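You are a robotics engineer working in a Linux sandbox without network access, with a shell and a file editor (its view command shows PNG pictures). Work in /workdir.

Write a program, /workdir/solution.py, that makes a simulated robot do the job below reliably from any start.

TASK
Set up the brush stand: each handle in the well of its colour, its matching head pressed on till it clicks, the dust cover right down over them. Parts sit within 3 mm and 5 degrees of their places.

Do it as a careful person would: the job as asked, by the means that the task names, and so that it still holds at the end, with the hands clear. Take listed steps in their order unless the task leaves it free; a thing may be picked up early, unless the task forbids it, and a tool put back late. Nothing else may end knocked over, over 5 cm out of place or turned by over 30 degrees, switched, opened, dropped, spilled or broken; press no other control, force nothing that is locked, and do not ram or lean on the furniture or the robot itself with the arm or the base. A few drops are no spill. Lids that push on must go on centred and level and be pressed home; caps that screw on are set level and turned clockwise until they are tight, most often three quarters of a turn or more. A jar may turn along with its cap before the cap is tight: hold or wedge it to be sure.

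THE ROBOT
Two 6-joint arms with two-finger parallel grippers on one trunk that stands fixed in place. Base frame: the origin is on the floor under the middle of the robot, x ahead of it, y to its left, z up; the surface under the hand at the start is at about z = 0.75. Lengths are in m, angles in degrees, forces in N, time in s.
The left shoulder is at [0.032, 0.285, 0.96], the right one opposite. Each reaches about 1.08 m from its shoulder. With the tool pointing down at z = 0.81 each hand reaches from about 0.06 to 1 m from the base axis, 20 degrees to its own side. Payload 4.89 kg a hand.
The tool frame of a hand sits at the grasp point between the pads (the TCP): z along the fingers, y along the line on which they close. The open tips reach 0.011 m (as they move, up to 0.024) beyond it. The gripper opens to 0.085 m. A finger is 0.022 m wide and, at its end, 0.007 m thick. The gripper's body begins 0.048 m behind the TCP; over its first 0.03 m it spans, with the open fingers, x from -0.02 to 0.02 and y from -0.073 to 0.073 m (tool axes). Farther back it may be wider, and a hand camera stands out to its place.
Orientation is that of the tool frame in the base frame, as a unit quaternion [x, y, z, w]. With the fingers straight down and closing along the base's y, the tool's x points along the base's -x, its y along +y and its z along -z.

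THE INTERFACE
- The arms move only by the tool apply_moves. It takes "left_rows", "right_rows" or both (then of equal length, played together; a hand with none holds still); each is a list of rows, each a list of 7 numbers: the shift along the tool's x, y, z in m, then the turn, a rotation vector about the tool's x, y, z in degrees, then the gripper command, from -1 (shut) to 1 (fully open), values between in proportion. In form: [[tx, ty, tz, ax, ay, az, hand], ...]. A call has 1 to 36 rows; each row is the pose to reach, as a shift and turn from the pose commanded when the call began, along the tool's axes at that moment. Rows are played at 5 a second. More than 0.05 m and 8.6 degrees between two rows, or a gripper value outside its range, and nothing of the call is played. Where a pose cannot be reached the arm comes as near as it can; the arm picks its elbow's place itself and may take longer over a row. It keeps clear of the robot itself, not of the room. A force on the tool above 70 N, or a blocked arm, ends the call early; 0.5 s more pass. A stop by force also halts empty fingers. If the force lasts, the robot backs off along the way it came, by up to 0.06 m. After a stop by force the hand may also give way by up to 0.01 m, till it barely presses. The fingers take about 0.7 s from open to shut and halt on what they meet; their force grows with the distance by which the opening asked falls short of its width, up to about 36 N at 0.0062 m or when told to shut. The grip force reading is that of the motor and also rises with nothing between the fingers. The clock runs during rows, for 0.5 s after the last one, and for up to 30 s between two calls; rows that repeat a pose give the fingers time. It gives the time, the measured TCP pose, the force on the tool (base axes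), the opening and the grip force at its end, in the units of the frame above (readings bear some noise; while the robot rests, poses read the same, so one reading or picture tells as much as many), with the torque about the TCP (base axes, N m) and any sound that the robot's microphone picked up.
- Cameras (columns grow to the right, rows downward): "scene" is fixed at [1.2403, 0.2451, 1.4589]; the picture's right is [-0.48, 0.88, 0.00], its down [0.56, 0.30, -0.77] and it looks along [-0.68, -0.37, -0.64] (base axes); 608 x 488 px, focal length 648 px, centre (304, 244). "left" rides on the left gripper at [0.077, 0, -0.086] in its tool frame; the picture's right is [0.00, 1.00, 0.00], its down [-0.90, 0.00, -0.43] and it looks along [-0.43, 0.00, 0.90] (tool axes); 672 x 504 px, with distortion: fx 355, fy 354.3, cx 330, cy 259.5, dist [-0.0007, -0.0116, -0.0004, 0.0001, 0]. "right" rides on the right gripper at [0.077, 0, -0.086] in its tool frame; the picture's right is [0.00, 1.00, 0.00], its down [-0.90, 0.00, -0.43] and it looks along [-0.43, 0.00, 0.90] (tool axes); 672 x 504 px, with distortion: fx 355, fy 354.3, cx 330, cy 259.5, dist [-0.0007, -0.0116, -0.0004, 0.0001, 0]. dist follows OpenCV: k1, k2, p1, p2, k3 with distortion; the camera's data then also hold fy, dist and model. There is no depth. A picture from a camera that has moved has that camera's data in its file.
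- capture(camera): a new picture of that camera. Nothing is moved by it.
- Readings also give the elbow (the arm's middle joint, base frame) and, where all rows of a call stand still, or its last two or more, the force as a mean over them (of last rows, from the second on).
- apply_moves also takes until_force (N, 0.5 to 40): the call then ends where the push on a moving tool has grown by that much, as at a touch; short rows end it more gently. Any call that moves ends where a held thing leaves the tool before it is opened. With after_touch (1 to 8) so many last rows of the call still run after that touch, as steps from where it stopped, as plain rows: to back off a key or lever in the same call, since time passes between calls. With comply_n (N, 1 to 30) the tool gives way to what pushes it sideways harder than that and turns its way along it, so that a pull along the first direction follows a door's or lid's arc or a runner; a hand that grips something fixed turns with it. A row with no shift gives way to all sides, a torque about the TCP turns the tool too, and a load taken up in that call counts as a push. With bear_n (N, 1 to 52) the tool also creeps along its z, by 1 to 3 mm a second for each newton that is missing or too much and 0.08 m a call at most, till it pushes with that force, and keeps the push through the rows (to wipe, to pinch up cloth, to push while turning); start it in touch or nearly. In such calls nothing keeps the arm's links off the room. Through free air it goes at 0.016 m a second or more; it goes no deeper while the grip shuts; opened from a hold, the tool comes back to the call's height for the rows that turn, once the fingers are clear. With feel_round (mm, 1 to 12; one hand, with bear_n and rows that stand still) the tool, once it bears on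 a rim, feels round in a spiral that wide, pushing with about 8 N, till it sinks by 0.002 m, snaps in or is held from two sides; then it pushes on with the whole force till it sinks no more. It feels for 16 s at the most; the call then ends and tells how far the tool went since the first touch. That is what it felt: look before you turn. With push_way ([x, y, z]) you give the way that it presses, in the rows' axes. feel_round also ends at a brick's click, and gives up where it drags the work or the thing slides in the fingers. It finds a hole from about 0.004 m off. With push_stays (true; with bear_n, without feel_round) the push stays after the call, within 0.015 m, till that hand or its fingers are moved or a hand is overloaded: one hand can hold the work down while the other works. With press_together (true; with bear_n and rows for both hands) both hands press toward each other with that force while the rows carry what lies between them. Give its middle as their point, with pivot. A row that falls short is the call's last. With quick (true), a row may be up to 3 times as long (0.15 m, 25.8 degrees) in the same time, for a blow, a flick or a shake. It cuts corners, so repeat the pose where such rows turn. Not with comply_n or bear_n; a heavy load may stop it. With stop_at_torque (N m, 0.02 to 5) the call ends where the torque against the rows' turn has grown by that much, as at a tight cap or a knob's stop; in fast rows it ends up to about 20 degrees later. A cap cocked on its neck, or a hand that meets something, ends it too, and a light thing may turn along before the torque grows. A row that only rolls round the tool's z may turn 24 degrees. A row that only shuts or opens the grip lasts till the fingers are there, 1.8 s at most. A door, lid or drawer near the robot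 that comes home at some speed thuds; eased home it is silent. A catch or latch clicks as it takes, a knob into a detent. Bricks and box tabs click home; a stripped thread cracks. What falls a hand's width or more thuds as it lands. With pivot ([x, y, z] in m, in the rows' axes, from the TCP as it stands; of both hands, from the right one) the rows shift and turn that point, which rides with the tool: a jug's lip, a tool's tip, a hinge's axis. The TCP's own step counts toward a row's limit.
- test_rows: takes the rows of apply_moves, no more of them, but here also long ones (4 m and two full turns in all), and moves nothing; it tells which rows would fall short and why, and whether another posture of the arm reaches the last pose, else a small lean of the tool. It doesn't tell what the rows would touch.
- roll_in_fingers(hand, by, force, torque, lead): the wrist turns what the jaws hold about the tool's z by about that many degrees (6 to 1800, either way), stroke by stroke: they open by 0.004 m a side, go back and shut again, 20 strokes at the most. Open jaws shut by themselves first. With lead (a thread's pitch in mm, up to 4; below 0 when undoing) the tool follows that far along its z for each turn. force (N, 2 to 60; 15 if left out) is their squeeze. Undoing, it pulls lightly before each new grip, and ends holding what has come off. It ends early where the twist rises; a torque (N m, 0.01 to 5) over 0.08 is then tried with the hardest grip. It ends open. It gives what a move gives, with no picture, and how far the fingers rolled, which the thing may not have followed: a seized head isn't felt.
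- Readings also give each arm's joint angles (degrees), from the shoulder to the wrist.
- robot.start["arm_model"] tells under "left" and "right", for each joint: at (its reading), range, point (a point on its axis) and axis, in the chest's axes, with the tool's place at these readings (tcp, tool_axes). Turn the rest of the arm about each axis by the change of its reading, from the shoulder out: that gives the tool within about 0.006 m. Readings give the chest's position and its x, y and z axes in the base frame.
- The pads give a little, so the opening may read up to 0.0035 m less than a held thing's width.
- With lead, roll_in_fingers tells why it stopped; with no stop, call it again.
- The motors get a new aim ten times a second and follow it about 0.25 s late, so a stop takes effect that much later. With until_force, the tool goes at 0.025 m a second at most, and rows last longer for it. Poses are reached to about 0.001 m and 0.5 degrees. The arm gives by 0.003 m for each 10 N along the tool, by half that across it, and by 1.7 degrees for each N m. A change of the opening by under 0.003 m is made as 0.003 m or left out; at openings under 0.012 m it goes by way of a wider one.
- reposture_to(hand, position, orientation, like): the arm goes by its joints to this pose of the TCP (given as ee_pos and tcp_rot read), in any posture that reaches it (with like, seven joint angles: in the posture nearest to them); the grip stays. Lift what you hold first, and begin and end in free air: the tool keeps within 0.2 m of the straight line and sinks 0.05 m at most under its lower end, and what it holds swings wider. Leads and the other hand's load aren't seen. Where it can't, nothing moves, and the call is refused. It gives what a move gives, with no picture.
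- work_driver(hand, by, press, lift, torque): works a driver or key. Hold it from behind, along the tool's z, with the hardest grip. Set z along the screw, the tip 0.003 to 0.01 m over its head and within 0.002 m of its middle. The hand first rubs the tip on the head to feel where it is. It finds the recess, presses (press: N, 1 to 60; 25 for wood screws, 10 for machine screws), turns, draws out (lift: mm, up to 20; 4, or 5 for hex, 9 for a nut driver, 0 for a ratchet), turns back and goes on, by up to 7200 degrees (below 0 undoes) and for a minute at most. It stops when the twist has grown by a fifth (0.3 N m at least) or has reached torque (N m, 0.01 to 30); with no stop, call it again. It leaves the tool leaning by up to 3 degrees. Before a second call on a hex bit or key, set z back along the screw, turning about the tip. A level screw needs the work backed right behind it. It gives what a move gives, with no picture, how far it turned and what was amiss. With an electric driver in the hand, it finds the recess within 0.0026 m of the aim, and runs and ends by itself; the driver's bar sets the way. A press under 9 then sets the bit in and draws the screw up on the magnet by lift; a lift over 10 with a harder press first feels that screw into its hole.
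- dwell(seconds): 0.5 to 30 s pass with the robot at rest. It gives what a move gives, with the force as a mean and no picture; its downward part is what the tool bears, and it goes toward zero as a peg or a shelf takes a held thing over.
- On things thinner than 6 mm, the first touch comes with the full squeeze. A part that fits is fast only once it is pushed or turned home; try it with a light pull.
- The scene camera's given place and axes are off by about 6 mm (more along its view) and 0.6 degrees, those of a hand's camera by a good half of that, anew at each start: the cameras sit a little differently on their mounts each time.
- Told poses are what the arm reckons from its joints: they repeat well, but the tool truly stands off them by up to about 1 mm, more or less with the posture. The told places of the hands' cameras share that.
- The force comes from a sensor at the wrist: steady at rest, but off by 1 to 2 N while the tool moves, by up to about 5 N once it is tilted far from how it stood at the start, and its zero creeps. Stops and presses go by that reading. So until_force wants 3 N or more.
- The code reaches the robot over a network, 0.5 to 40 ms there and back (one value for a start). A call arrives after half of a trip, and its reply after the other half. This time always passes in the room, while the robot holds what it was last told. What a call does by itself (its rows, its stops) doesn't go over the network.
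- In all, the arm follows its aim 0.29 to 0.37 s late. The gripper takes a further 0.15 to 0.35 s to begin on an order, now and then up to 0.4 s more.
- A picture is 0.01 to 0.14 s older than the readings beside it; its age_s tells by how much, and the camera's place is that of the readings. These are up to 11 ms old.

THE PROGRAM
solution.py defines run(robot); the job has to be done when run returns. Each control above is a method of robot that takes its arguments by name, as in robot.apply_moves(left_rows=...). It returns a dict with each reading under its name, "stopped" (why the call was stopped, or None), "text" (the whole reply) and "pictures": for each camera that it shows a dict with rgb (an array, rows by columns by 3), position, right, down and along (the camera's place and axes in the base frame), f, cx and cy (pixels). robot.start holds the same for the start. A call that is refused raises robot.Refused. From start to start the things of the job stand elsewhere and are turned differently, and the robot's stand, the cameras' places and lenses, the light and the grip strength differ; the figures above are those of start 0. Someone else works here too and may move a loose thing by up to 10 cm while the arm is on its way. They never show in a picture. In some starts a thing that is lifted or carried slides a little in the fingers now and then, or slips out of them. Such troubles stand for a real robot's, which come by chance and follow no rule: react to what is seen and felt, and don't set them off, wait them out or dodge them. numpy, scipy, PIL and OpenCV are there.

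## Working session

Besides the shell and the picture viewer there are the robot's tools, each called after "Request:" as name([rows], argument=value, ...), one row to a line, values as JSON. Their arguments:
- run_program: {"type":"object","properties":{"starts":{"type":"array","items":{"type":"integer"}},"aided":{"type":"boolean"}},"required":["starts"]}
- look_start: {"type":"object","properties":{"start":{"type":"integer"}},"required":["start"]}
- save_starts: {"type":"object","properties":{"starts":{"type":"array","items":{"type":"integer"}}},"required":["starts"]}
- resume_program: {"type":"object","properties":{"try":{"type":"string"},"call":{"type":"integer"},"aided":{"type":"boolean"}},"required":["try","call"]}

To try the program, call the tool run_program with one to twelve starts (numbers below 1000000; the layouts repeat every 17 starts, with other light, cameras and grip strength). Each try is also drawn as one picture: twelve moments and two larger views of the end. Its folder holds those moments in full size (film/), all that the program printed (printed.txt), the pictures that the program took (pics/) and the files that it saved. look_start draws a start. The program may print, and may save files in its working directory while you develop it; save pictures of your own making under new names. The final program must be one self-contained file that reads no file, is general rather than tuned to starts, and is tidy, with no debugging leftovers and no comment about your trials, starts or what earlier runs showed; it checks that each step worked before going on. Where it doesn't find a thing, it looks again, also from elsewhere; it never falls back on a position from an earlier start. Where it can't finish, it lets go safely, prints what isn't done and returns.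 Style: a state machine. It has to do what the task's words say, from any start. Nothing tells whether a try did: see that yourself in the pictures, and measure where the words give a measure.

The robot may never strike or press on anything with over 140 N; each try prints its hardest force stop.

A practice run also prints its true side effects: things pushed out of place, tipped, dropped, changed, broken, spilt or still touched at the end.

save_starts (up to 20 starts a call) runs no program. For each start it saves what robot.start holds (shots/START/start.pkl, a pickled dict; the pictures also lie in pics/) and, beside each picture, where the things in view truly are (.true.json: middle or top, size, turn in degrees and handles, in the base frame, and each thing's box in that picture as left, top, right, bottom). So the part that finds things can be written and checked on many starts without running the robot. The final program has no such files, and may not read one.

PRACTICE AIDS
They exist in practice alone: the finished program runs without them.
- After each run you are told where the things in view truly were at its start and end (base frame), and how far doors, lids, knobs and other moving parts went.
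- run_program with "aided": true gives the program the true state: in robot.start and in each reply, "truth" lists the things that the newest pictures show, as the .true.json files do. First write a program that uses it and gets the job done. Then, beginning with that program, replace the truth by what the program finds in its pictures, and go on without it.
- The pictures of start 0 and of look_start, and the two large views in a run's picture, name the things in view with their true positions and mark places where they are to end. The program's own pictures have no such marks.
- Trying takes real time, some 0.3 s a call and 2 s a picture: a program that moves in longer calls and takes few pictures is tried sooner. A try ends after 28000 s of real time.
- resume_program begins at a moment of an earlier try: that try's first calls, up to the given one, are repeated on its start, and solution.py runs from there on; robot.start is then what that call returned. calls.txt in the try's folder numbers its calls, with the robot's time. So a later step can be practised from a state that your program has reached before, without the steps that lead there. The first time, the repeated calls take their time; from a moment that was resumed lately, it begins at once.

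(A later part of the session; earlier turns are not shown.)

```bash
cd /workdir/dev && cat p80_job.py
```

```text
# ---------------------------------------------------------------- the job

STAGES = {"handle": list(HANDLES.values()), "head": list(HEADS.values()), "cover": [KNOB]}
PARTS = [shape for stage in STAGES.values() for shape in stage]
STANDING_HEIGHT = {"handle": 0.10, "head": 0.07, "cover": 0.19}
MOST_STEPS, MOST_SETBACKS, MOST_SETBACKS_WITH_A_PART = 260, 28, 10

# How a part goes in: from how high over its seat, with what play, and how far down it is when it has found the way;
# the doubt in the aim (ahead, aside, at the ends of a turned cover); the force, the step and the number of tries.
Fit = namedtuple("Fit", "entry play sunk doubt force step tries")
FITS = {"handle": Fit(WELL_DEPTH, 0.0013, 0.005, (0.0013, 0.0008, 0.0), 12.0, 0.002, 18),
        "head": Fit(0.0095, 0.0013, 0.0013, (0.0012, 0.0008, 0.0), 6.0, 0.001, 14),
        "cover": Fit(WELL_DEPTH, 0.0011, 0.006, (0.0009, 0.0007, 0.0005), 4.0, 0.002, 16)}


class Search:
    """Where the way into a seat may be: offsets from the aim, whose odds each miss lowers."""

    def __init__(self, fit):
        self.play = fit.play
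        self.spots = np.random.default_rng(0).standard_t(3, (2500, 3)) * fit.doubt
        self.odds = np.ones(len(self.spots))
        self.offset = np.zeros(3)

    def fits(self, offsets):
        ahead, aside, turned = np.moveaxis(np.abs(offsets[..., None, :] - self.spots), -1, 0)
        return 1 - ramp(np.hypot(ahead + turned, aside), 0.6 * self.play, 1.3 * self.play)

    def miss(self, offset):
        self.odds *= 1 - 0.95 * self.fits(offset)
        self.offset = self.spots[np.argmax(self.fits(self.spots[:500]) @ self.odds)]


class Job:
    """The state machine. Each state is a method that does one step, checks it and returns the next state."""

    def __init__(self, robot):
        self.robot = robot
        self.room = Room()
        self.arms = [Arm(robot, hand, self.room) for hand in MIRROR]
        self.part = None
        self.views = []
        self.failed_grasps = []
        self.hints = []
        self.inspected_for = "handle"
        self.stand_refound = False
        self.setbacks = Counter()

    def run(self):
        state = self.overview
        for _ in range(MOST_STEPS):
            try:
                state = state()
            except (Trouble, self.robot.Refused) as trouble:
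                print(f"Setback: {trouble}")
                self.setbacks[self.part] += 1
                state = self.recover
            if state is None:
                return
            if self.setbacks[self.part] > MOST_SETBACKS_WITH_A_PART or self.setbacks.total() > MOST_SETBACKS:
                break
        self.give_up()

    def use(self, arm):
        """Give one arm the room to work in."""
        for other in self.arms:
            if other is not arm:
                other.park()
        self.arm = arm

    def use_arm_near(self, point):
        right, left = self.arms
        self.use(left if point[1] > (0.25 if self.arm is right else -0.05) else right)

    def stage(self):
        """The kind of part whose turn it is."""
        return next((shape.kind for shape in PARTS if shape not in self.room.seated), "done")

    def missing(self):
        return [shape for shape in PARTS if self.room.place_of(shape) is None]

    def notice(self, views, shape):
        """Look for a part in the pictures and note its place; tells whether it was seen."""
        room = self.room
        if shape == KNOB:
            cover = find_cover(views, room.table_z + BOARD_FLOOR + COVER_HEIGHT + KNOB_HEIGHT)
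            room.cover = cover or room.cover
            return bool(cover)
        rod = search_rod(views, shape, room.table_z, room.rods.get(shape))
        if rod is None and shape.kind == "head" == self.stage():
            rod = find_on_spigot(views, room.seat(shape))
        if rod is None:
            return False
        exact = measure_rod(views, rod, room.table_z)
        room.rods[shape] = rod = exact or rod
        if shape.kind == "handle" and rod.upright and abs(rod.base[2] - room.table_z - BOARD_FLOOR) < 0.003:
            room.cups[shape] = rod.base
        return bool(exact)

    def notice_board(self, views):
        room = self.room
        room.board = (room.board and fit_board(views, room.board)) or find_board(views, room.table_z) or room.board

    def look_at_cover(self, top, distance):
        """Look for the cover where its knob's top is thought to be; tells whether it was seen."""
        yaw = self.arm.natural_yaw(top) / 2 + 15 * ((self.setbacks[KNOB] + 1) % 3 - 1)
        self.views = self.arm.look(top - 0.011 * UP, [(yaw + 30, 15, distance), (yaw - 30, 28, distance)], KNOB)
        return self.notice(self.views, KNOB)

    def lift(self, least):
        """Raise the load straight up: by the least height, and right out of the stand if it is in it."""
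        arm, room, shape = self.arm, self.room, self.part
        base = arm.load.rod.carried(arm.aim, arm.aim_rotation).base
        if np.linalg.norm((room.stand.wells() - base)[:, :2], axis=1).min() < (0.06 if shape == KNOB else 0.012):
            least = max(least, room.seat(shape).base[2] + HOVER[shape.kind] - base[2])
        arm.move(arm.aim + least * UP, step=0.008)

    def lose(self, shape, place):
        """Forget where a part was, and look for it near the place first."""
        self.hints.insert(0, np.array([*place[:2], self.room.table_z + 0.02]))
        self.room.rods.pop(shape, None)
        self.room.seated.pop(shape, None)
        if shape == KNOB:
            self.room.cover = None

    # ------------------------------------------------------------ states: looking

    def overview(self):
        """From high up, find the stand and the cover, which is the tallest thing to keep clear of."""
        room = self.room
        room.unseen_height = STANDING_HEIGHT["cover"]
        for x, arm in itertools.product((0.83, 0.93, 0.72), self.arms):
            self.use(arm)
            views, stand = [], None
            for y in (-0.08, 0.1, -0.25, 0.28):
                views += arm.look(np.array([x, y, TABLE_Z + 0.1]) * MIRROR[arm.hand], [(0, 15, 0.35)])
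                if views and not stand and (stand := spot_stand(views[-1], TABLE_Z + STAND_HEIGHT)):
                    room.set_stand(stand)
                    for view in views:
                        view.maps.clear()
                if stand and any(self.notice([view], KNOB) for view in reversed(views)):
                    room.unseen_height = STANDING_HEIGHT["handle"]
                    return self.calibrate
        raise Trouble("the stand and the cover are not in sight")

    def calibrate(self):
        """Learn how each hand's camera is mounted, from the stand's rings; then measure the cover anew."""
        room = self.room
        for arm in self.arms:
            if arm.calibrated:
                continue
            self.use(arm)
            yaw = arm.natural_yaw(room.stand.centre) / 2
            wishes = [(yaw + 55, 15, 0.19), (yaw, -15, 0.19), (yaw - 50, 15, 0.19), (yaw - 10, 50, 0.19),
                      (yaw + 20, 35, 0.19)]
            seen = [(view, stand) for view in arm.look(room.stand.centre + 0.05 * UP, wishes)
                    if (stand := spot_stand(view, room.stand.centre[2]))]
            sightings = [(view, ring_centres(view, stand)) for view, stand in seen]
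            known = any(other.calibrated for other in self.arms)
            stand = None
            if sum(len(centres) >= 3 for _, centres in sightings) >= 3:
                stand = calibrate(arm.camera, sightings, room.stand, 0.0016 if known else 0.2)
            if not stand or any(sighted.colours != stand.colours for _, sighted in seen):
                raise Trouble(f"the {arm.hand} camera's pictures of the stand do not agree")
            room.set_stand(stand)
            arm.calibrated = True
        self.use_arm_near(room.cover.centre)
        if not self.look_at_cover(room.cover.centre, 0.25):
            self.lose(KNOB, room.cover.centre)
        return self.survey

    def survey(self):
        """Look over the table, spot by spot, until every part is found."""
        room = self.room
        sweep = [(-0.07, 0.27), (-0.09, -0.25), (-0.1, -0.42), (-0.12, 0.0), (-0.07, 0.45), (0.0, -0.2), (0.0, 0.15)]
        for spot in self.hints[:2] + [room.stand.centre + [x, y, -0.02] for x, y in sweep]:
            if not self.missing():
                break
            room.unseen_height = max(STANDING_HEIGHT[shape.kind] for shape in self.missing())
            self.use_arm_near(spot)
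            if not room.cover and self.look_at_cover(spot + COVER_HEIGHT * UP, 0.3):
                room.unseen_height = STANDING_HEIGHT["handle"]
            rods = [shape for shape in self.missing() if shape != KNOB]
            if rods:
                yaw = self.arm.natural_yaw(spot) / 2
                views = self.arm.look(spot, [(yaw + 30, 35, 0.28), (yaw, 5, 0.28), (yaw - 30, 35, 0.28)])
                for shape in rods:
                    self.notice(views, shape)
                if not room.board:
                    self.notice_board(views)
        if self.missing():
            self.setbacks[self.part] += 2
            raise Trouble("not in sight: " + ", ".join(map(str, self.missing())))
        room.unseen_height, self.hints = 0.0, []
        return self.choose

    def choose(self):
        """Pick the next part and the arm for it. Each stage begins with an inspection of what is done."""
        room = self.room
        for shape in STAGES.get(self.stage(), []):
            if shape not in room.seated and room.is_home(shape):
                room.set_seated(shape)
        if self.inspected_for != self.stage():
            return self.inspect
        if self.stage() == "done":
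            return self.finish
        waiting = [shape for shape in STAGES[self.stage()] if shape not in room.seated]
        if self.stage() == "handle":
            waiting.sort(key=lambda shape: np.linalg.norm(room.rods[shape].base - room.stand.centre))
        best = (np.inf, waiting[self.setbacks.total() % len(waiting)], None)
        for (order, shape), arm in itertools.product(enumerate(waiting), self.arms):
            cost = 0.6 * order + 0.6 * self.setbacks[shape] + 0.4 * (arm is not self.arm)
            if cost < best[0] and (grasp := plan_grasp(arm.hand, room, room.place_of(shape), self.failed_grasps)):
                best = min(best, (cost + grasp.cost, shape, arm), key=lambda option: option[0])
        _, self.part, arm = best
        rod = room.place_of(self.part)
        self.use(arm or min(self.arms, key=lambda arm: plan_rolling(arm.hand, room, rod)[0]))
        return self.locate

    def locate(self):
        """Look closely at the part and at what lies around it."""
        room, arm, shape = self.room, self.arm, self.part
        rod = room.place_of(shape)
        if shape == KNOB:
            seen = self.look_at_cover(room.cover.centre, 0.23)
        else:
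            target = rod.at(shape.body_end * (0.75 if shape.kind == "handle" else 0.5))
            yaw = arm.natural_yaw(target) / 2 + 15 * ((self.setbacks[shape] + 1) % 3 - 1)
            wishes = ([(yaw + 35, 40, 0.19), (yaw - 35, 40, 0.19)] if rod.upright else
                      [(yaw + 50, 20, 0.17), (yaw, -10, 0.17), (yaw - 50, 20, 0.17)])
            self.views = arm.look(target, wishes, shape)
            seen = self.notice(self.views, shape)
        if not seen:
            self.lose(shape, rod.base)
            raise Trouble(f"the {shape} is not where it was seen")
        for other, neighbour in list(room.rods.items()):
            if other != shape and np.linalg.norm(neighbour.base - rod.base) < 0.1:
                self.notice(self.views, other)
        if not rod.upright:
            self.notice_board(self.views)
        if np.linalg.norm(room.place_of(shape).base - rod.base) > 0.03 or room.is_home(shape):
            return self.choose
        return self.take

    def inspect(self):
        """Check that the stand, and every part that was put in place, stands there."""
        room, arm = self.room, self.arm
        if KNOB in room.seated:
            del room.seated[KNOB]
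            if not self.look_at_cover(room.cover.centre, 0.23):
                self.lose(KNOB, room.stand.centre)
                raise Trouble("the cover is not on the stand")
            room.set_stand(fit_stand(self.views, room.stand) or room.stand)
            if not room.is_home(KNOB):
                raise Trouble("the cover is not right down")
            room.set_seated(KNOB)
        else:
            yaw = arm.natural_yaw(room.stand.centre) / 2
            wishes = [(yaw + 30, 40, 0.21), (yaw, 28, 0.23), (yaw - 30, 40, 0.21)]
            views = arm.look(room.stand.centre + 0.035 * UP, wishes)
            stand = fit_stand(views, room.stand)
            if not stand:
                return self.refind_stand
            room.set_stand(stand)
            for shape in [shape for shape in room.seated if shape.kind == "head" or HEADS[shape.colour] not in room.seated]:
                seat = room.seat(shape)
                rod = measure_rod(views, seat, room.table_z)
                error = rod.at(shape.body_end) - seat.at(shape.body_end) if rod else None
                if rod is None or np.linalg.norm(error) > 0.003:
                    self.lose(shape, seat.base)
                    raise Trouble(f"the {shape} is not in its place")
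                if shape.kind == "handle":
                    room.seated[shape] = room.seated[shape] + 0.5 * error * [1, 1, 0]
        self.inspected_for = self.stage()
        return self.choose

    def refind_stand(self):
        """The stand has been moved: find it again."""
        room, arm = self.room, self.arm
        yaw = arm.natural_yaw(room.stand.centre) / 2
        for wishes in ([(yaw, -10, 0.3), (yaw + 30, 5, 0.3)], [(yaw - 30, 15, 0.35), (yaw, 28, 0.35)]):
            views = arm.look(room.stand.centre, wishes)
            for view in views:
                stand = find_stand(view, room.stand.centre[2], 4)
                if stand and stand.colours == room.stand.colours and (stand := fit_stand(views, stand)):
                    room.set_stand(stand)
                    self.stand_refound = True
                    return self.carry if arm.load else self.choose
        raise Trouble("the stand is not in sight")

    # ------------------------------------------------------------ states: handling

    def take(self):
        """Close the fingers on the part and lift it."""
        room, arm, shape = self.room, self.arm, self.part
        rod = room.place_of(shape)
        grasp = plan_grasp(arm.hand, room, rod, self.failed_grasps)
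        if grasp is None:
            return self.roll_out
        self.failed_grasps.append(grasp)
        back = -APPROACH * grasp.rotation[:, 2]
        arm.travel(grasp.position + back, grasp.rotation, grasp.opening)
        view = arm.view()
        if has_left(view, rod, room.things(shape)):
            raise Trouble(f"the {shape} has been moved")
        self.notice(self.views + [view], shape)
        s = (grasp.position - rod.base) @ rod.axis - 0.01
        shift, rod = room.place_of(shape).at(s) - rod.at(s), room.place_of(shape)
        if np.linalg.norm(shift) > 0.004:
            raise Trouble(f"the {shape} is not where it seemed to be")
        if arm.touch(grasp.position + shift, 5.0, 0.005):
            if np.linalg.norm(arm.position - grasp.position - shift) > 0.003:
                raise Trouble(f"the fingers met something on their way to the {shape}")
            arm.move(arm.aim + 0.0007 * UP)
        arm.set_opening(0.0)
        if not -0.0045 < arm.width - grasp.width < 0.0035:
            raise Trouble(f"the fingers closed to {arm.width * 1000:.1f} mm, which is not the {shape}")
        arm.load = load_of(rod, room, arm.position, arm.rotation, arm.width)
        room.pick_up(shape)
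        self.failed_grasps.pop()
        self.views = [arm.view()]
        self.lift(LIFT[shape.kind])
        self.stand_refound = False
        return self.carry if grasp.final else self.lay_down

    def roll_out(self):
        """Roll a part that the fingers do not fit around away from what it lies against."""
        arm, rod = self.arm, self.room.place_of(self.part)
        cost, position, rotation, stroke = plan_rolling(arm.hand, self.room, rod)
        if rod.upright or not np.isfinite(cost):
            raise Trouble(f"the {arm.hand} hand has no way to take the {self.part}")
        self.setbacks[self.part] += 1
        arm.travel(position + 0.02 * UP, rotation, 0.0)
        if not arm.touch(position - 0.003 * UP, 4.0, 0.001):
            raise Trouble(f"the fingertips did not meet the {self.part}")
        arm.move(arm.aim - 0.0015 * UP)
        arm.move(arm.aim + stroke, step=0.002)
        arm.move(arm.aim + 0.004 * UP, step=0.001)
        arm.move(arm.aim + 0.03 * UP)
        rod.base = rod.base + stroke / 2
        return self.locate

    def carry(self):
        """Bring the part over its seat, and see that the stand is still there."""
        room, arm, shape = self.room, self.arm, self.part
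        cost, seat, side = plan_placing(arm.hand, room, arm.load)
        if not np.isfinite(cost):
            return self.lay_down
        arm.travel(*carrying_poses(arm.load, seat.base + HOVER[shape.kind] * UP, UP, side))
        view = arm.view()
        if shape == KNOB:
            follow_held_cover(view, arm.load)
        stand = fit_stand([view], room.stand)
        if not stand:
            return self.put_in if self.stand_refound or shape == KNOB else self.refind_stand
        moved = np.linalg.norm(stand.wells() - room.stand.wells(), axis=1).max()
        if shape.kind == "handle" or moved > 0.002:
            room.set_stand(stand)
        return self.carry if moved > 0.004 else self.put_in

    def put_in(self):
        """Lower the part, feeling for the way in, and press it home."""
        room, arm, shape = self.room, self.arm, self.part
        load, fit, seat = arm.load, FITS[shape.kind], room.seat(shape)
        yaw = azimuth(arm.aim_rotation @ load.side)
        yaw += wrap(room.stand.yaw - yaw, 180) * (shape == KNOB)
        ways, half_length = heading(yaw + np.array([-90.0, 0.0])), COVER_SIZE[0] / 2
        search = Search(fit)
        for _ in range(fit.tries):
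            side = heading(yaw + np.degrees(search.offset[2] / half_length))
            position, rotation = carrying_poses(load, seat.base + search.offset[:2] @ ways, UP, side)
            arm.move(np.array([*position[:2], arm.aim[2]]), rotation)
            arm.snaps = 0
            if not arm.touch(position - 0.009 * UP, fit.force, fit.step):
                raise Trouble(f"the {shape} finds no seat")
            over_rim = (arm.position - position)[2] - fit.entry
            if over_rim < -fit.sunk and self.press_home(position):
                room.set_seated(shape)
                return self.let_go
            if over_rim > 0.014:
                raise Trouble(f"the {shape} meets something over its seat")
            if over_rim > 0.0018:
                load.slide_down(over_rim)
                search = Search(fit)
            else:
                turned = np.radians(wrap(azimuth(arm.rotation @ load.side) - yaw)) * half_length * (shape == KNOB)
                search.miss(np.array([*ways @ (arm.position + arm.rotation @ load.foot() - seat.base), turned]))
            arm.move(np.array([*arm.aim[:2], position[2] + fit.entry + max(over_rim, 0) + 0.006]))
            if shape == KNOB and follow_held_cover(arm.view(), load):
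                search = Search(fit)
        raise Trouble(f"the {shape} does not go in")

    def press_home(self, aim):
        """Push a part that has found its way in; tells whether it is home."""
        arm = self.arm
        if self.part.kind == "head":
            for force in (22.0, 32.0):
                if not arm.snaps:
                    arm.touch(aim - 0.02 * UP, force, 0.001)
            return arm.snaps > 0
        if (arm.position - aim)[2] > 0.003:
            arm.touch(aim - 0.009 * UP, 14.0, 0.002)
        return self.part.kind == "handle" or (arm.position - aim)[2] < 0.015

    def lay_down(self):
        """Put the part down where it is easy to take again."""
        arm = self.arm
        self.setbacks[self.part] += 1
        cost, place, side = plan_laying(arm.hand, self.room, arm.load)
        if not np.isfinite(cost):
            raise Trouble(f"no free spot for the {self.part}")
        position, rotation = carrying_poses(arm.load, place.base, place.axis, side)
        arm.travel(position + 0.025 * UP, rotation)
        if arm.touch(position - 0.006 * UP, 4.0, 0.002):
            arm.move(arm.aim + 0.0005 * UP)
        return self.let_go

    def let_go(self):
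        """Open the fingers and draw them back."""
        arm = self.arm
        self.room.put_down(arm.load, arm.position, arm.rotation)
        width, arm.load = arm.load.width, None
        arm.set_opening(width + 2 * FINGER_GAP + 0.001)
        arm.move(arm.aim - APPROACH * arm.aim_rotation[:, 2], step=0.01)
        return self.choose

    # ------------------------------------------------------------ states: trouble and the end

    def recover(self):
        """Get the hand into a known state, then go on with whatever is next."""
        arm = self.arm
        if arm.load:
            self.inspected_for = None
            if arm.holds():
                self.lift(0.02)
                return self.lay_down
            self.lose(self.part, arm.position)
            arm.load = None
        if arm.opening == 0:
            arm.set_opening(arm.width + 2 * FINGER_GAP)
        if clearance(self.room.solids(), *arm.balls(arm.aim, arm.aim_rotation)) < 0.015:
            arm.move(arm.aim - 0.03 * arm.aim_rotation[:, 2], step=0.01)
        if not all(other.calibrated for other in self.arms):
            return self.overview
        return self.survey

    def give_up(self):
        """Put down what is held, clear the hands and say what is left."""
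        try:
            if self.arm.load and self.arm.holds():
                self.lay_down()
                self.let_go()
            for arm in self.arms:
                arm.park()
        except (Trouble, self.robot.Refused) as trouble:
            print(f"Could not clear the hands: {trouble}")
        left = [str(shape) for shape in PARTS if shape not in self.room.seated]
        print("Not in place: " + ", ".join(left) if left else "All is in place, but not checked.")

    def finish(self):
        for arm in self.arms:
            arm.park()
        print("The brush stand is set up.")


def run(robot):
    Job(robot).run()
```

```bash
cd /workdir/dev && cat p10_head.py p20_robot.py p50_room.py
```

```text
"""Set up the brush stand: handles into their wells, heads onto the handles, the cover over them."""
import itertools
from collections import Counter, namedtuple
from dataclasses import dataclass, replace
from functools import lru_cache

import cv2
import numpy as np
from scipy.optimize import least_squares, linear_sum_assignment
from scipy.spatial.transform import Rotation as Rot

UP = np.array([0.0, 0.0, 1.0])
TABLE_Z = 0.75

# Colours of the things of the job. Yellow is wide enough to take in gold, which it resembles in warm light.
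Tint = namedtuple("Tint", "hue width saturation edge_hue")
TINTS = {"blue": Tint(222, 19, 0.3, 222), "yellow": Tint(48, 19, 0.36, 48), "purple": Tint(268, 20, 0.28, 268),
         "teal": Tint(178, 22, 0.3, 182), "pink": Tint(332, 27, 0.13, 310), "gold": Tint(35, 9, 0.36, 39)}
COLOURS = ("blue", "yellow", "purple", "teal", "pink")

# Their sizes, in m.
STAND_HEIGHT, WELL_PITCH, WELL_DEPTH, RING_RADIUS = 0.042, 0.038, 0.030, 0.0134
BLOCK_SIZE, FLANGE_SIZE = (0.196, 0.052), (0.214, 0.070)
BOARD_SIZE, BOARD_FLOOR, BOARD_RIM, PEG_TOP, PEG_PITCH = (0.220, 0.060), 0.008, 0.0105, 0.016, 0.042
HANDLE_BOARD_SIZE, CUPS_AHEAD = (0.235, 0.170), 0.051
COVER_SIZE, COVER_HEIGHT, KNOB_RADIUS, KNOB_HEIGHT = (0.204, 0.060), 0.148, 0.012, 0.022
COVER_INSETS = [(0.0024, 0.0024, 0.0005), (0.006, 0.006, 0.004)]


@dataclass(frozen=True)
class Shape:
    """A turned part: a coloured body, then a gold piece, then (on a head) the bristles."""
    kind: str
    colour: str
    radius: float
    body_end: float
    gold_end: float
    gold_radius: float
    length: float
    tuft_radius: float = 0.0

    def __str__(self):
        return "dust cover" if self.kind == "cover" else f"{self.colour} {self.kind}"


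HANDLES = {colour: Shape("handle", colour, 0.0064, 0.0775, 0.0867, 0.004, 0.087) for colour in COLOURS}
HEADS = {colour: Shape("head", colour, 0.007, 0.018, 0.0285, ferrule, length, tuft)
         for colour, ferrule, length, tuft in [
             ("blue", 0.0053, 0.041, 0.0052), ("yellow", 0.007, 0.047, 0.0075), ("purple", 0.0078, 0.049, 0.0105),
             ("teal", 0.0082, 0.055, 0.0125), ("pink", 0.0082, 0.060, 0.0155)]}
KNOB = Shape("cover", "gold", KNOB_RADIUS, KNOB_HEIGHT, KNOB_HEIGHT, KNOB_RADIUS, KNOB_HEIGHT)


# ---------------------------------------------------------------- geometry

def unit(v):
    v = np.asarray(v, float)
    return v / np.maximum(np.linalg.norm(v, axis=-1, keepdims=True), 1e-12)


def dot(a, b):
    return np.sum(a * b, axis=-1, keepdims=True)


def heading(degrees):
    angle = np.radians(degrees)
    return np.stack([np.cos(angle), np.sin(angle), np.zeros_like(angle)], axis=-1)


def azimuth(v):
    return float(np.degrees(np.arctan2(v[1], v[0])))


def wrap(degrees, period=360.0):
    return (degrees + period / 2) % period - period / 2


def angle_between(a, b):
    return float(np.degrees(np.arccos(np.clip(unit(a) @ unit(b), -1, 1))))


def turn(axis, degrees):
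    return Rot.from_rotvec(unit(axis) * np.radians(degrees)).as_matrix()


def frame_along(axis):
    """Axes whose third is the given one and whose first points as far down as it can."""
    side = unit(np.cross(UP, axis)) if abs(axis[2]) < 0.999 else unit(np.cross(axis, [1.0, 0.0, 0.0]))
    return np.column_stack([np.cross(side, axis), side, axis])


@dataclass
class Rod:
    """A handle or a head in space: the middle of its lower end and the way from there to its tip."""
    shape: Shape
    base: np.ndarray
    axis: np.ndarray

    def at(self, s):
        return self.base + np.multiply.outer(s, self.axis)

    @property
    def upright(self):
        return self.axis[2] > 0.9

    def carried(self, position, rotation):
        """From a tool's axes into the base frame."""
        return Rod(self.shape, position + rotation @ self.base, rotation @ self.axis)

    def relative(self, position, rotation):
        """From the base frame into a tool's axes."""
        return Rod(self.shape, rotation.T @ (self.base - position), rotation.T @ self.axis)


@dataclass
class Slab:
    """Something oblong that stands level: the middle of its top and the way of its long side."""
    centre: np.ndarray
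    yaw: float

    def at(self, along, across=0.0, up=0.0):
        return (self.centre + np.multiply.outer(along, heading(self.yaw))
                + np.multiply.outer(across, heading(self.yaw + 90)) + np.multiply.outer(up, UP))


@dataclass
class Stand(Slab):
    colours: tuple = ()

    def wells(self):
        return self.at(WELL_PITCH * np.arange(-2, 3))

    def well(self, colour):
        return self.wells()[self.colours.index(colour)]


# ---------------------------------------------------------------- the robot's build

ARM_BASE = np.array([0.06, -0.42, 0.96])
MIRROR = {"right": np.array([1.0, 1.0, 1.0]), "left": np.array([1.0, -1.0, 1.0])}
UPPER_ARM, FOREARM, WRIST_OFFSET, WRIST_LINK, TOOL_LENGTH = 0.425, 0.392, 0.134, 0.1, 0.242
FULL_OPENING, PAD_WIDTH = 0.085, 0.022
ARM_RADII = np.array([0.062, 0.062, 0.095, 0.075, 0.07, 0.07])
CAMERA_PLACE, CAMERA_LEAN = np.array([0.077, 0.0, -0.086]), 25.5

Posture = namedtuple("Posture", "wrist_angles strain balls")


def tool_rotation(yaw, pitch):
    """The tool pointing down, its fingers leaning ahead by pitch (the camera behind them), turned by yaw."""
    ahead, angle = heading(yaw), np.radians(pitch)
    z = ahead * np.sin(angle) - UP * np.cos(angle)
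    y = np.cross(UP, ahead)
    return np.column_stack([np.cross(y, z), y, z])


def posture(hand, positions, rotations):
    """How the arm stands at tool poses: angles that give the tool's turn, its strain and balls on its links.

    The strain grows as the arm nears its limits and is infinite beyond them."""
    mirror = MIRROR[hand]
    x, z = rotations[..., 0] * mirror, rotations[..., 2] * mirror
    wrist = positions * mirror - TOOL_LENGTH * z - ARM_BASE
    distance = np.maximum(np.hypot(wrist[..., 0], wrist[..., 1]), 0.2)
    pan = np.degrees(np.arctan2(wrist[..., 1], wrist[..., 0]) - np.arcsin(WRIST_OFFSET / distance))
    ahead, side = heading(pan), heading(pan + 90)
    lean, swing = np.arctan2(dot(z, ahead), -z[..., 2:]), np.arccos(np.clip(dot(z, side), -1, 1))
    spur = ahead * np.cos(lean) + UP * np.sin(lean)
    roll = np.arctan2(-dot(x, np.cross(z, spur)), -dot(x, spur))
    corner = wrist - WRIST_LINK * spur
    out, high = dot(corner, ahead), corner[..., 2:]
    bend = np.arccos(np.clip((out ** 2 + high ** 2 - UPPER_ARM ** 2 - FOREARM ** 2) / (2 * UPPER_ARM * FOREARM), -1, 1))
    shoulder = np.arctan2(out, high) - np.arctan2(FOREARM * np.sin(bend), UPPER_ARM + FOREARM * np.cos(bend))
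    elbow = UPPER_ARM * (ahead * np.sin(shoulder) + UP * np.cos(shoulder))
    forearm_end = corner - WRIST_OFFSET * side
    balls = [wrist, corner] + [forearm_end + part * (elbow - forearm_end) for part in (0, 0.17, 0.34, 0.5)]
    lean, swing, roll, bend, shoulder = (np.degrees(angle[..., 0]) for angle in (lean, swing, roll, bend, shoulder))
    margins = np.stack([(bend - 14) / 32, (150 - bend) / 15, (170 - np.abs(roll)) / 8,
                        (70 - np.abs(swing - 90)) / 15, (shoulder + bend + lean - 15) / 15]).min(axis=0)
    strain = np.where(margins > 0, (1 - np.clip(margins, 0, 1)) ** 2, np.inf)
    return Posture(np.stack([pan, lean, swing, roll], axis=-1), strain, (np.stack(balls, axis=-2) + ARM_BASE) * mirror)


def rotations_from(hand, wrist_angles):
    """The tool's turn at the angles that posture() gives."""
    pan = wrist_angles[..., 0]
    lean, swing, roll = (np.radians(wrist_angles[..., k:k + 1]) for k in (1, 2, 3))
    ahead, side = heading(pan), heading(pan + 90)
    z = side * np.cos(swing) + np.sin(swing) * (ahead * np.sin(lean) - UP * np.cos(lean))
    spur = ahead * np.cos(lean) + UP * np.sin(lean)
    x, z = -(spur * np.cos(roll) + np.cross(z, spur) * np.sin(roll)) * MIRROR[hand], z * MIRROR[hand]
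    return np.stack([x, np.cross(z, x), z], axis=-1)


def tip_depth(opening):
    """How far the fingertips reach beyond the TCP."""
    return 0.024 - 0.013 * (opening / FULL_OPENING) ** 2.5


def finger_boxes(opening):
    """Pad, fingertip, finger and link of each side as boxes (two opposite corners) in the tool frame."""
    half, tip = opening / 2, tip_depth(opening)
    one = np.array([((-0.011, half, tip - 0.038), (0.011, half + 0.0075, tip)),
                    ((-0.007, half, tip - 0.038), (0.007, half + 0.014, tip - 0.007)),
                    ((-0.014, half + 0.002, tip - 0.059), (0.014, half + 0.030, tip - 0.038)),
                    ((-0.020, 0.010, -0.085), (0.020, max(0.066, half + 0.032), tip - 0.064))])
    return np.concatenate([one, one * [1, -1, 1]])


def box_points(box, spacing):
    """Points on the faces of a box, at most the spacing apart."""
    counts = np.ceil(np.abs(np.subtract(*box)) / spacing).astype(int) + 1
    steps = np.array(list(itertools.product(*[np.linspace(0, 1, n) for n in counts])))
    return box[0] + steps[np.any(steps % 1 == 0, axis=1)] * np.subtract(box[1], box[0])


def finger_corners(opening):
    return [box_points(box, 1.0) for box in finger_boxes(opening)]


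@lru_cache(maxsize=None)
def hand_balls(opening):
    """The hand as balls in the tool frame (x, y, z, radius); those far from the fingertips include a margin."""
    parts = [(box_points(box, spacing), margin) for box, (spacing, margin) in
             zip(finger_boxes(opening), [(0.0056, 0.0), (0.0048, 0.0), (0.011, 0.002), (0.021, 0.006)] * 2)]
    parts.append((box_points(np.array([(-0.056, -0.02, -0.124), (-0.031, 0.02, -0.085)]), 0.021), 0.006))
    camera = [(0.067, -0.098), (0.089, -0.087), (0.1, -0.108), (0.078, -0.119), (0.058, -0.125), (0.045, -0.11)]
    parts.append((np.array([(x, y, z) for x, z in camera for y in (-0.013, 0.013)]), 0.007))
    parts.append((np.outer([-0.115, -0.14, -0.17, -0.2], UP), 0.046))
    return np.concatenate([np.column_stack([points, np.full(len(points), radius)]) for points, radius in parts])


# ---------------------------------------------------------------- what stands on the table

Solid = namedtuple("Solid", "centre axes half radius")


def capsule(start, end, radius):
    length = np.linalg.norm(end - start)
    return Solid((start + end) / 2, frame_along((end - start) / length if length else UP), UP * length / 2, radius)


def block(slab, size, low, high, along=0.0, across=0.0):
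    """A box that is turned like the slab, between two heights above its centre."""
    return Solid(slab.at(along, across, (low + high) / 2), turn(UP, slab.yaw), np.array([*size, high - low]) / 2, 0.0)


def rod_solids(rod, tuft_margin):
    shape = rod.shape
    if not shape.tuft_radius:
        return [capsule(rod.at(0.004), rod.at(shape.length - 0.004), shape.radius)]
    widest = shape.length - shape.tuft_radius
    neck = (shape.gold_end + widest) / 2
    return [capsule(rod.at(0.004), rod.at(shape.gold_end), shape.radius + 0.0005),
            capsule(rod.at(neck), rod.at(neck), (shape.gold_radius + shape.tuft_radius) / 2 + tuft_margin),
            capsule(rod.at(widest), rod.at(widest), shape.tuft_radius + tuft_margin)]


def knob_of(cover):
    return Rod(KNOB, cover.centre - KNOB_HEIGHT * UP, UP)


def distances(solids, points):
    """From each point to the nearest of the solids; negative inside."""
    points = np.asarray(points, np.float32)
    flat, nearest = points.reshape(-1, 3).T.copy(), np.full(points.size // 3, np.inf, np.float32)
    for centre, axes, half, radius in solids:
        outside = np.abs(np.float32(axes.T) @ flat - np.float32(centre @ axes)[:, None]) - np.float32(half)[:, None]
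        beyond = np.sqrt(np.square(np.maximum(outside, 0)).sum(axis=0))
        np.minimum(nearest, beyond + np.minimum(outside.max(axis=0), 0) - radius, out=nearest)
    return nearest.reshape(points.shape[:-1])


def body_balls(hand, opening, positions, rotations, load=None):
    """The arm, the hand and its load as balls: their centres at each tool pose, and their radii."""
    riding = hand_balls(round(opening, 3))
    riding = np.concatenate([riding, load.balls()]) if load else riding
    centres = positions[..., None, :] + riding[:, :3] @ np.swapaxes(rotations, -1, -2)
    centres = np.concatenate([centres, posture(hand, positions, rotations).balls], axis=-2)
    return np.float32(centres), np.append(riding[:, 3], ARM_RADII)


def clearance(solids, centres, radii):
    """For each pose, the least distance of its balls from the solids."""
    return (distances(solids, centres) - radii).min(axis=-1)


class Room:
    """Where the things of the job were last seen."""

    def __init__(self):
        self.table_z = TABLE_Z
        self.stand = self.board = self.cover = self.cover_home = None
        self.rods = {}
        self.cups = {}
        self.seated = {}
        self.unseen_height = 0.0

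    def set_stand(self, stand):
        self.stand, self.table_z = stand, stand.centre[2] - STAND_HEIGHT

    def seat(self, shape):
        """A part's place in the finished stand, as its handle was seen to stand there."""
        if shape == KNOB:
            return Rod(KNOB, self.stand.centre + (COVER_HEIGHT - WELL_DEPTH) * UP, UP)
        foot = self.stand.well(shape.colour) - WELL_DEPTH * UP + self.seated.get(HANDLES[shape.colour], 0.0)
        return Rod(shape, foot + (shape.kind == "head") * HANDLES[shape.colour].body_end * UP, UP)

    def place_of(self, shape):
        if shape == KNOB:
            return self.cover and knob_of(self.cover)
        return self.seat(shape) if shape in self.seated else self.rods.get(shape)

    def is_home(self, shape):
        """Whether a part was last seen in its seat."""
        rod, seat = self.place_of(shape), self.seat(shape)
        error = rod.at(shape.body_end) - seat.at(shape.body_end)
        if shape == KNOB:
            return np.linalg.norm(error) < 0.005 and abs(wrap(self.cover.yaw - self.stand.yaw, 180)) < 5
        return np.linalg.norm(error) < 0.003 and abs(error[2]) < 0.0022 and angle_between(rod.axis, UP) < 5

    def set_seated(self, shape):
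        self.rods.pop(shape, None)
        self.seated[shape] = np.zeros(3)

    def pick_up(self, shape):
        self.rods.pop(shape, None)
        if shape == KNOB:
            self.cover_home, self.cover = self.cover_home or self.cover, None

    def put_down(self, load, position, rotation):
        rod = load.rod.carried(position, rotation)
        if rod.shape == KNOB:
            self.cover = load.cover(position, rotation)
        elif rod.shape not in self.seated:
            self.rods[rod.shape] = rod

    def landmarks(self):
        """Points that are known to lie over the table."""
        points = [rod.base for rod in self.rods.values()] + list(self.cups.values())
        for slab, size in [(self.stand, FLANGE_SIZE), (self.board, BOARD_SIZE), (self.cover, COVER_SIZE)]:
            if slab:
                points += list(slab.at(*rectangle_sides(size, (2, 0))[0].T))
        return np.array(points)

    def solids(self, *without):
        """Everything to keep clear of, but for the given parts. Drawers may stand out under the table's edge."""
        front = self.landmarks()[:, 0].min() - 0.09 if self.stand else 0.0
        table = Slab(np.array([front + 1.0, 0.0, self.table_z]), 0.0)
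        return [block(table, (2.0, 4.0), -1.0, 0.0), block(table, (4.0, 4.0), -1.0, -0.03)] + self.things(*without)

    def things(self, *without):
        solids = []
        if self.stand:
            solids += [block(self.stand, BLOCK_SIZE, -STAND_HEIGHT, 0.0),
                       block(self.stand, FLANGE_SIZE, -STAND_HEIGHT, -WELL_DEPTH)]
        if self.board:
            (length, width), floor = BOARD_SIZE, BOARD_FLOOR - BOARD_RIM
            solids.append(block(self.board, BOARD_SIZE, -BOARD_RIM, floor))
            for sign in (-1, 1):
                solids += [block(self.board, (length, 0.005), floor, 0.0005, across=sign * (width / 2 - 0.0022)),
                           block(self.board, (0.005, width), floor, 0.0005, along=sign * (length / 2 - 0.0022))]
            pegs = self.board.at(PEG_PITCH * np.arange(-2, 3), 0.0, floor)
            solids += [capsule(peg, peg + (PEG_TOP - BOARD_FLOOR - 0.003) * UP, 0.004) for peg in pegs]
        if len(self.cups) > 1:
            feet = np.array(list(self.cups.values()))
            row = Slab(feet.mean(axis=0), azimuth(np.linalg.svd(feet - feet.mean(axis=0))[2][0]) % 180)
            solids.append(block(row, HANDLE_BOARD_SIZE, -BOARD_FLOOR, 0.0, across=-CUPS_AHEAD))
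            solids += [capsule(foot, foot + 0.014 * UP, 0.013) for foot in feet]
        if self.cover and KNOB not in without:
            solids += self.cover_solids()
        for shape in {**self.rods, **self.seated}:
            if shape not in (*without, KNOB):
                solids += rod_solids(self.place_of(shape), -0.0005 if shape in self.seated else 0.001)
        return solids

    def cover_solids(self):
        return [block(self.cover, COVER_SIZE, -KNOB_HEIGHT - COVER_HEIGHT, -KNOB_HEIGHT),
                capsule(self.cover.centre - KNOB_HEIGHT * UP, self.cover.centre - 0.008 * UP, KNOB_RADIUS + 0.002)]

    def bounds(self):
        """Where the hands have no business: among things not yet found, and behind the things of the job."""
        bounds = [block(Slab(self.table_z * UP, 0.0), (4.0, 4.0), -1.0, self.unseen_height)] * bool(self.unseen_height)
        if self.stand:
            rear = [*self.stand.wells(), *(rod.base for rod in self.rods.values())]
            rear += [cover.centre for cover in (self.cover, self.cover_home) if cover]
            wall = Slab(np.array([max(point[0] for point in rear) + 0.55, 0.0, self.table_z]), 0.0)
            bounds.append(block(wall, (1.0, 4.0), 0.0, 1.0))
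        return bounds
```

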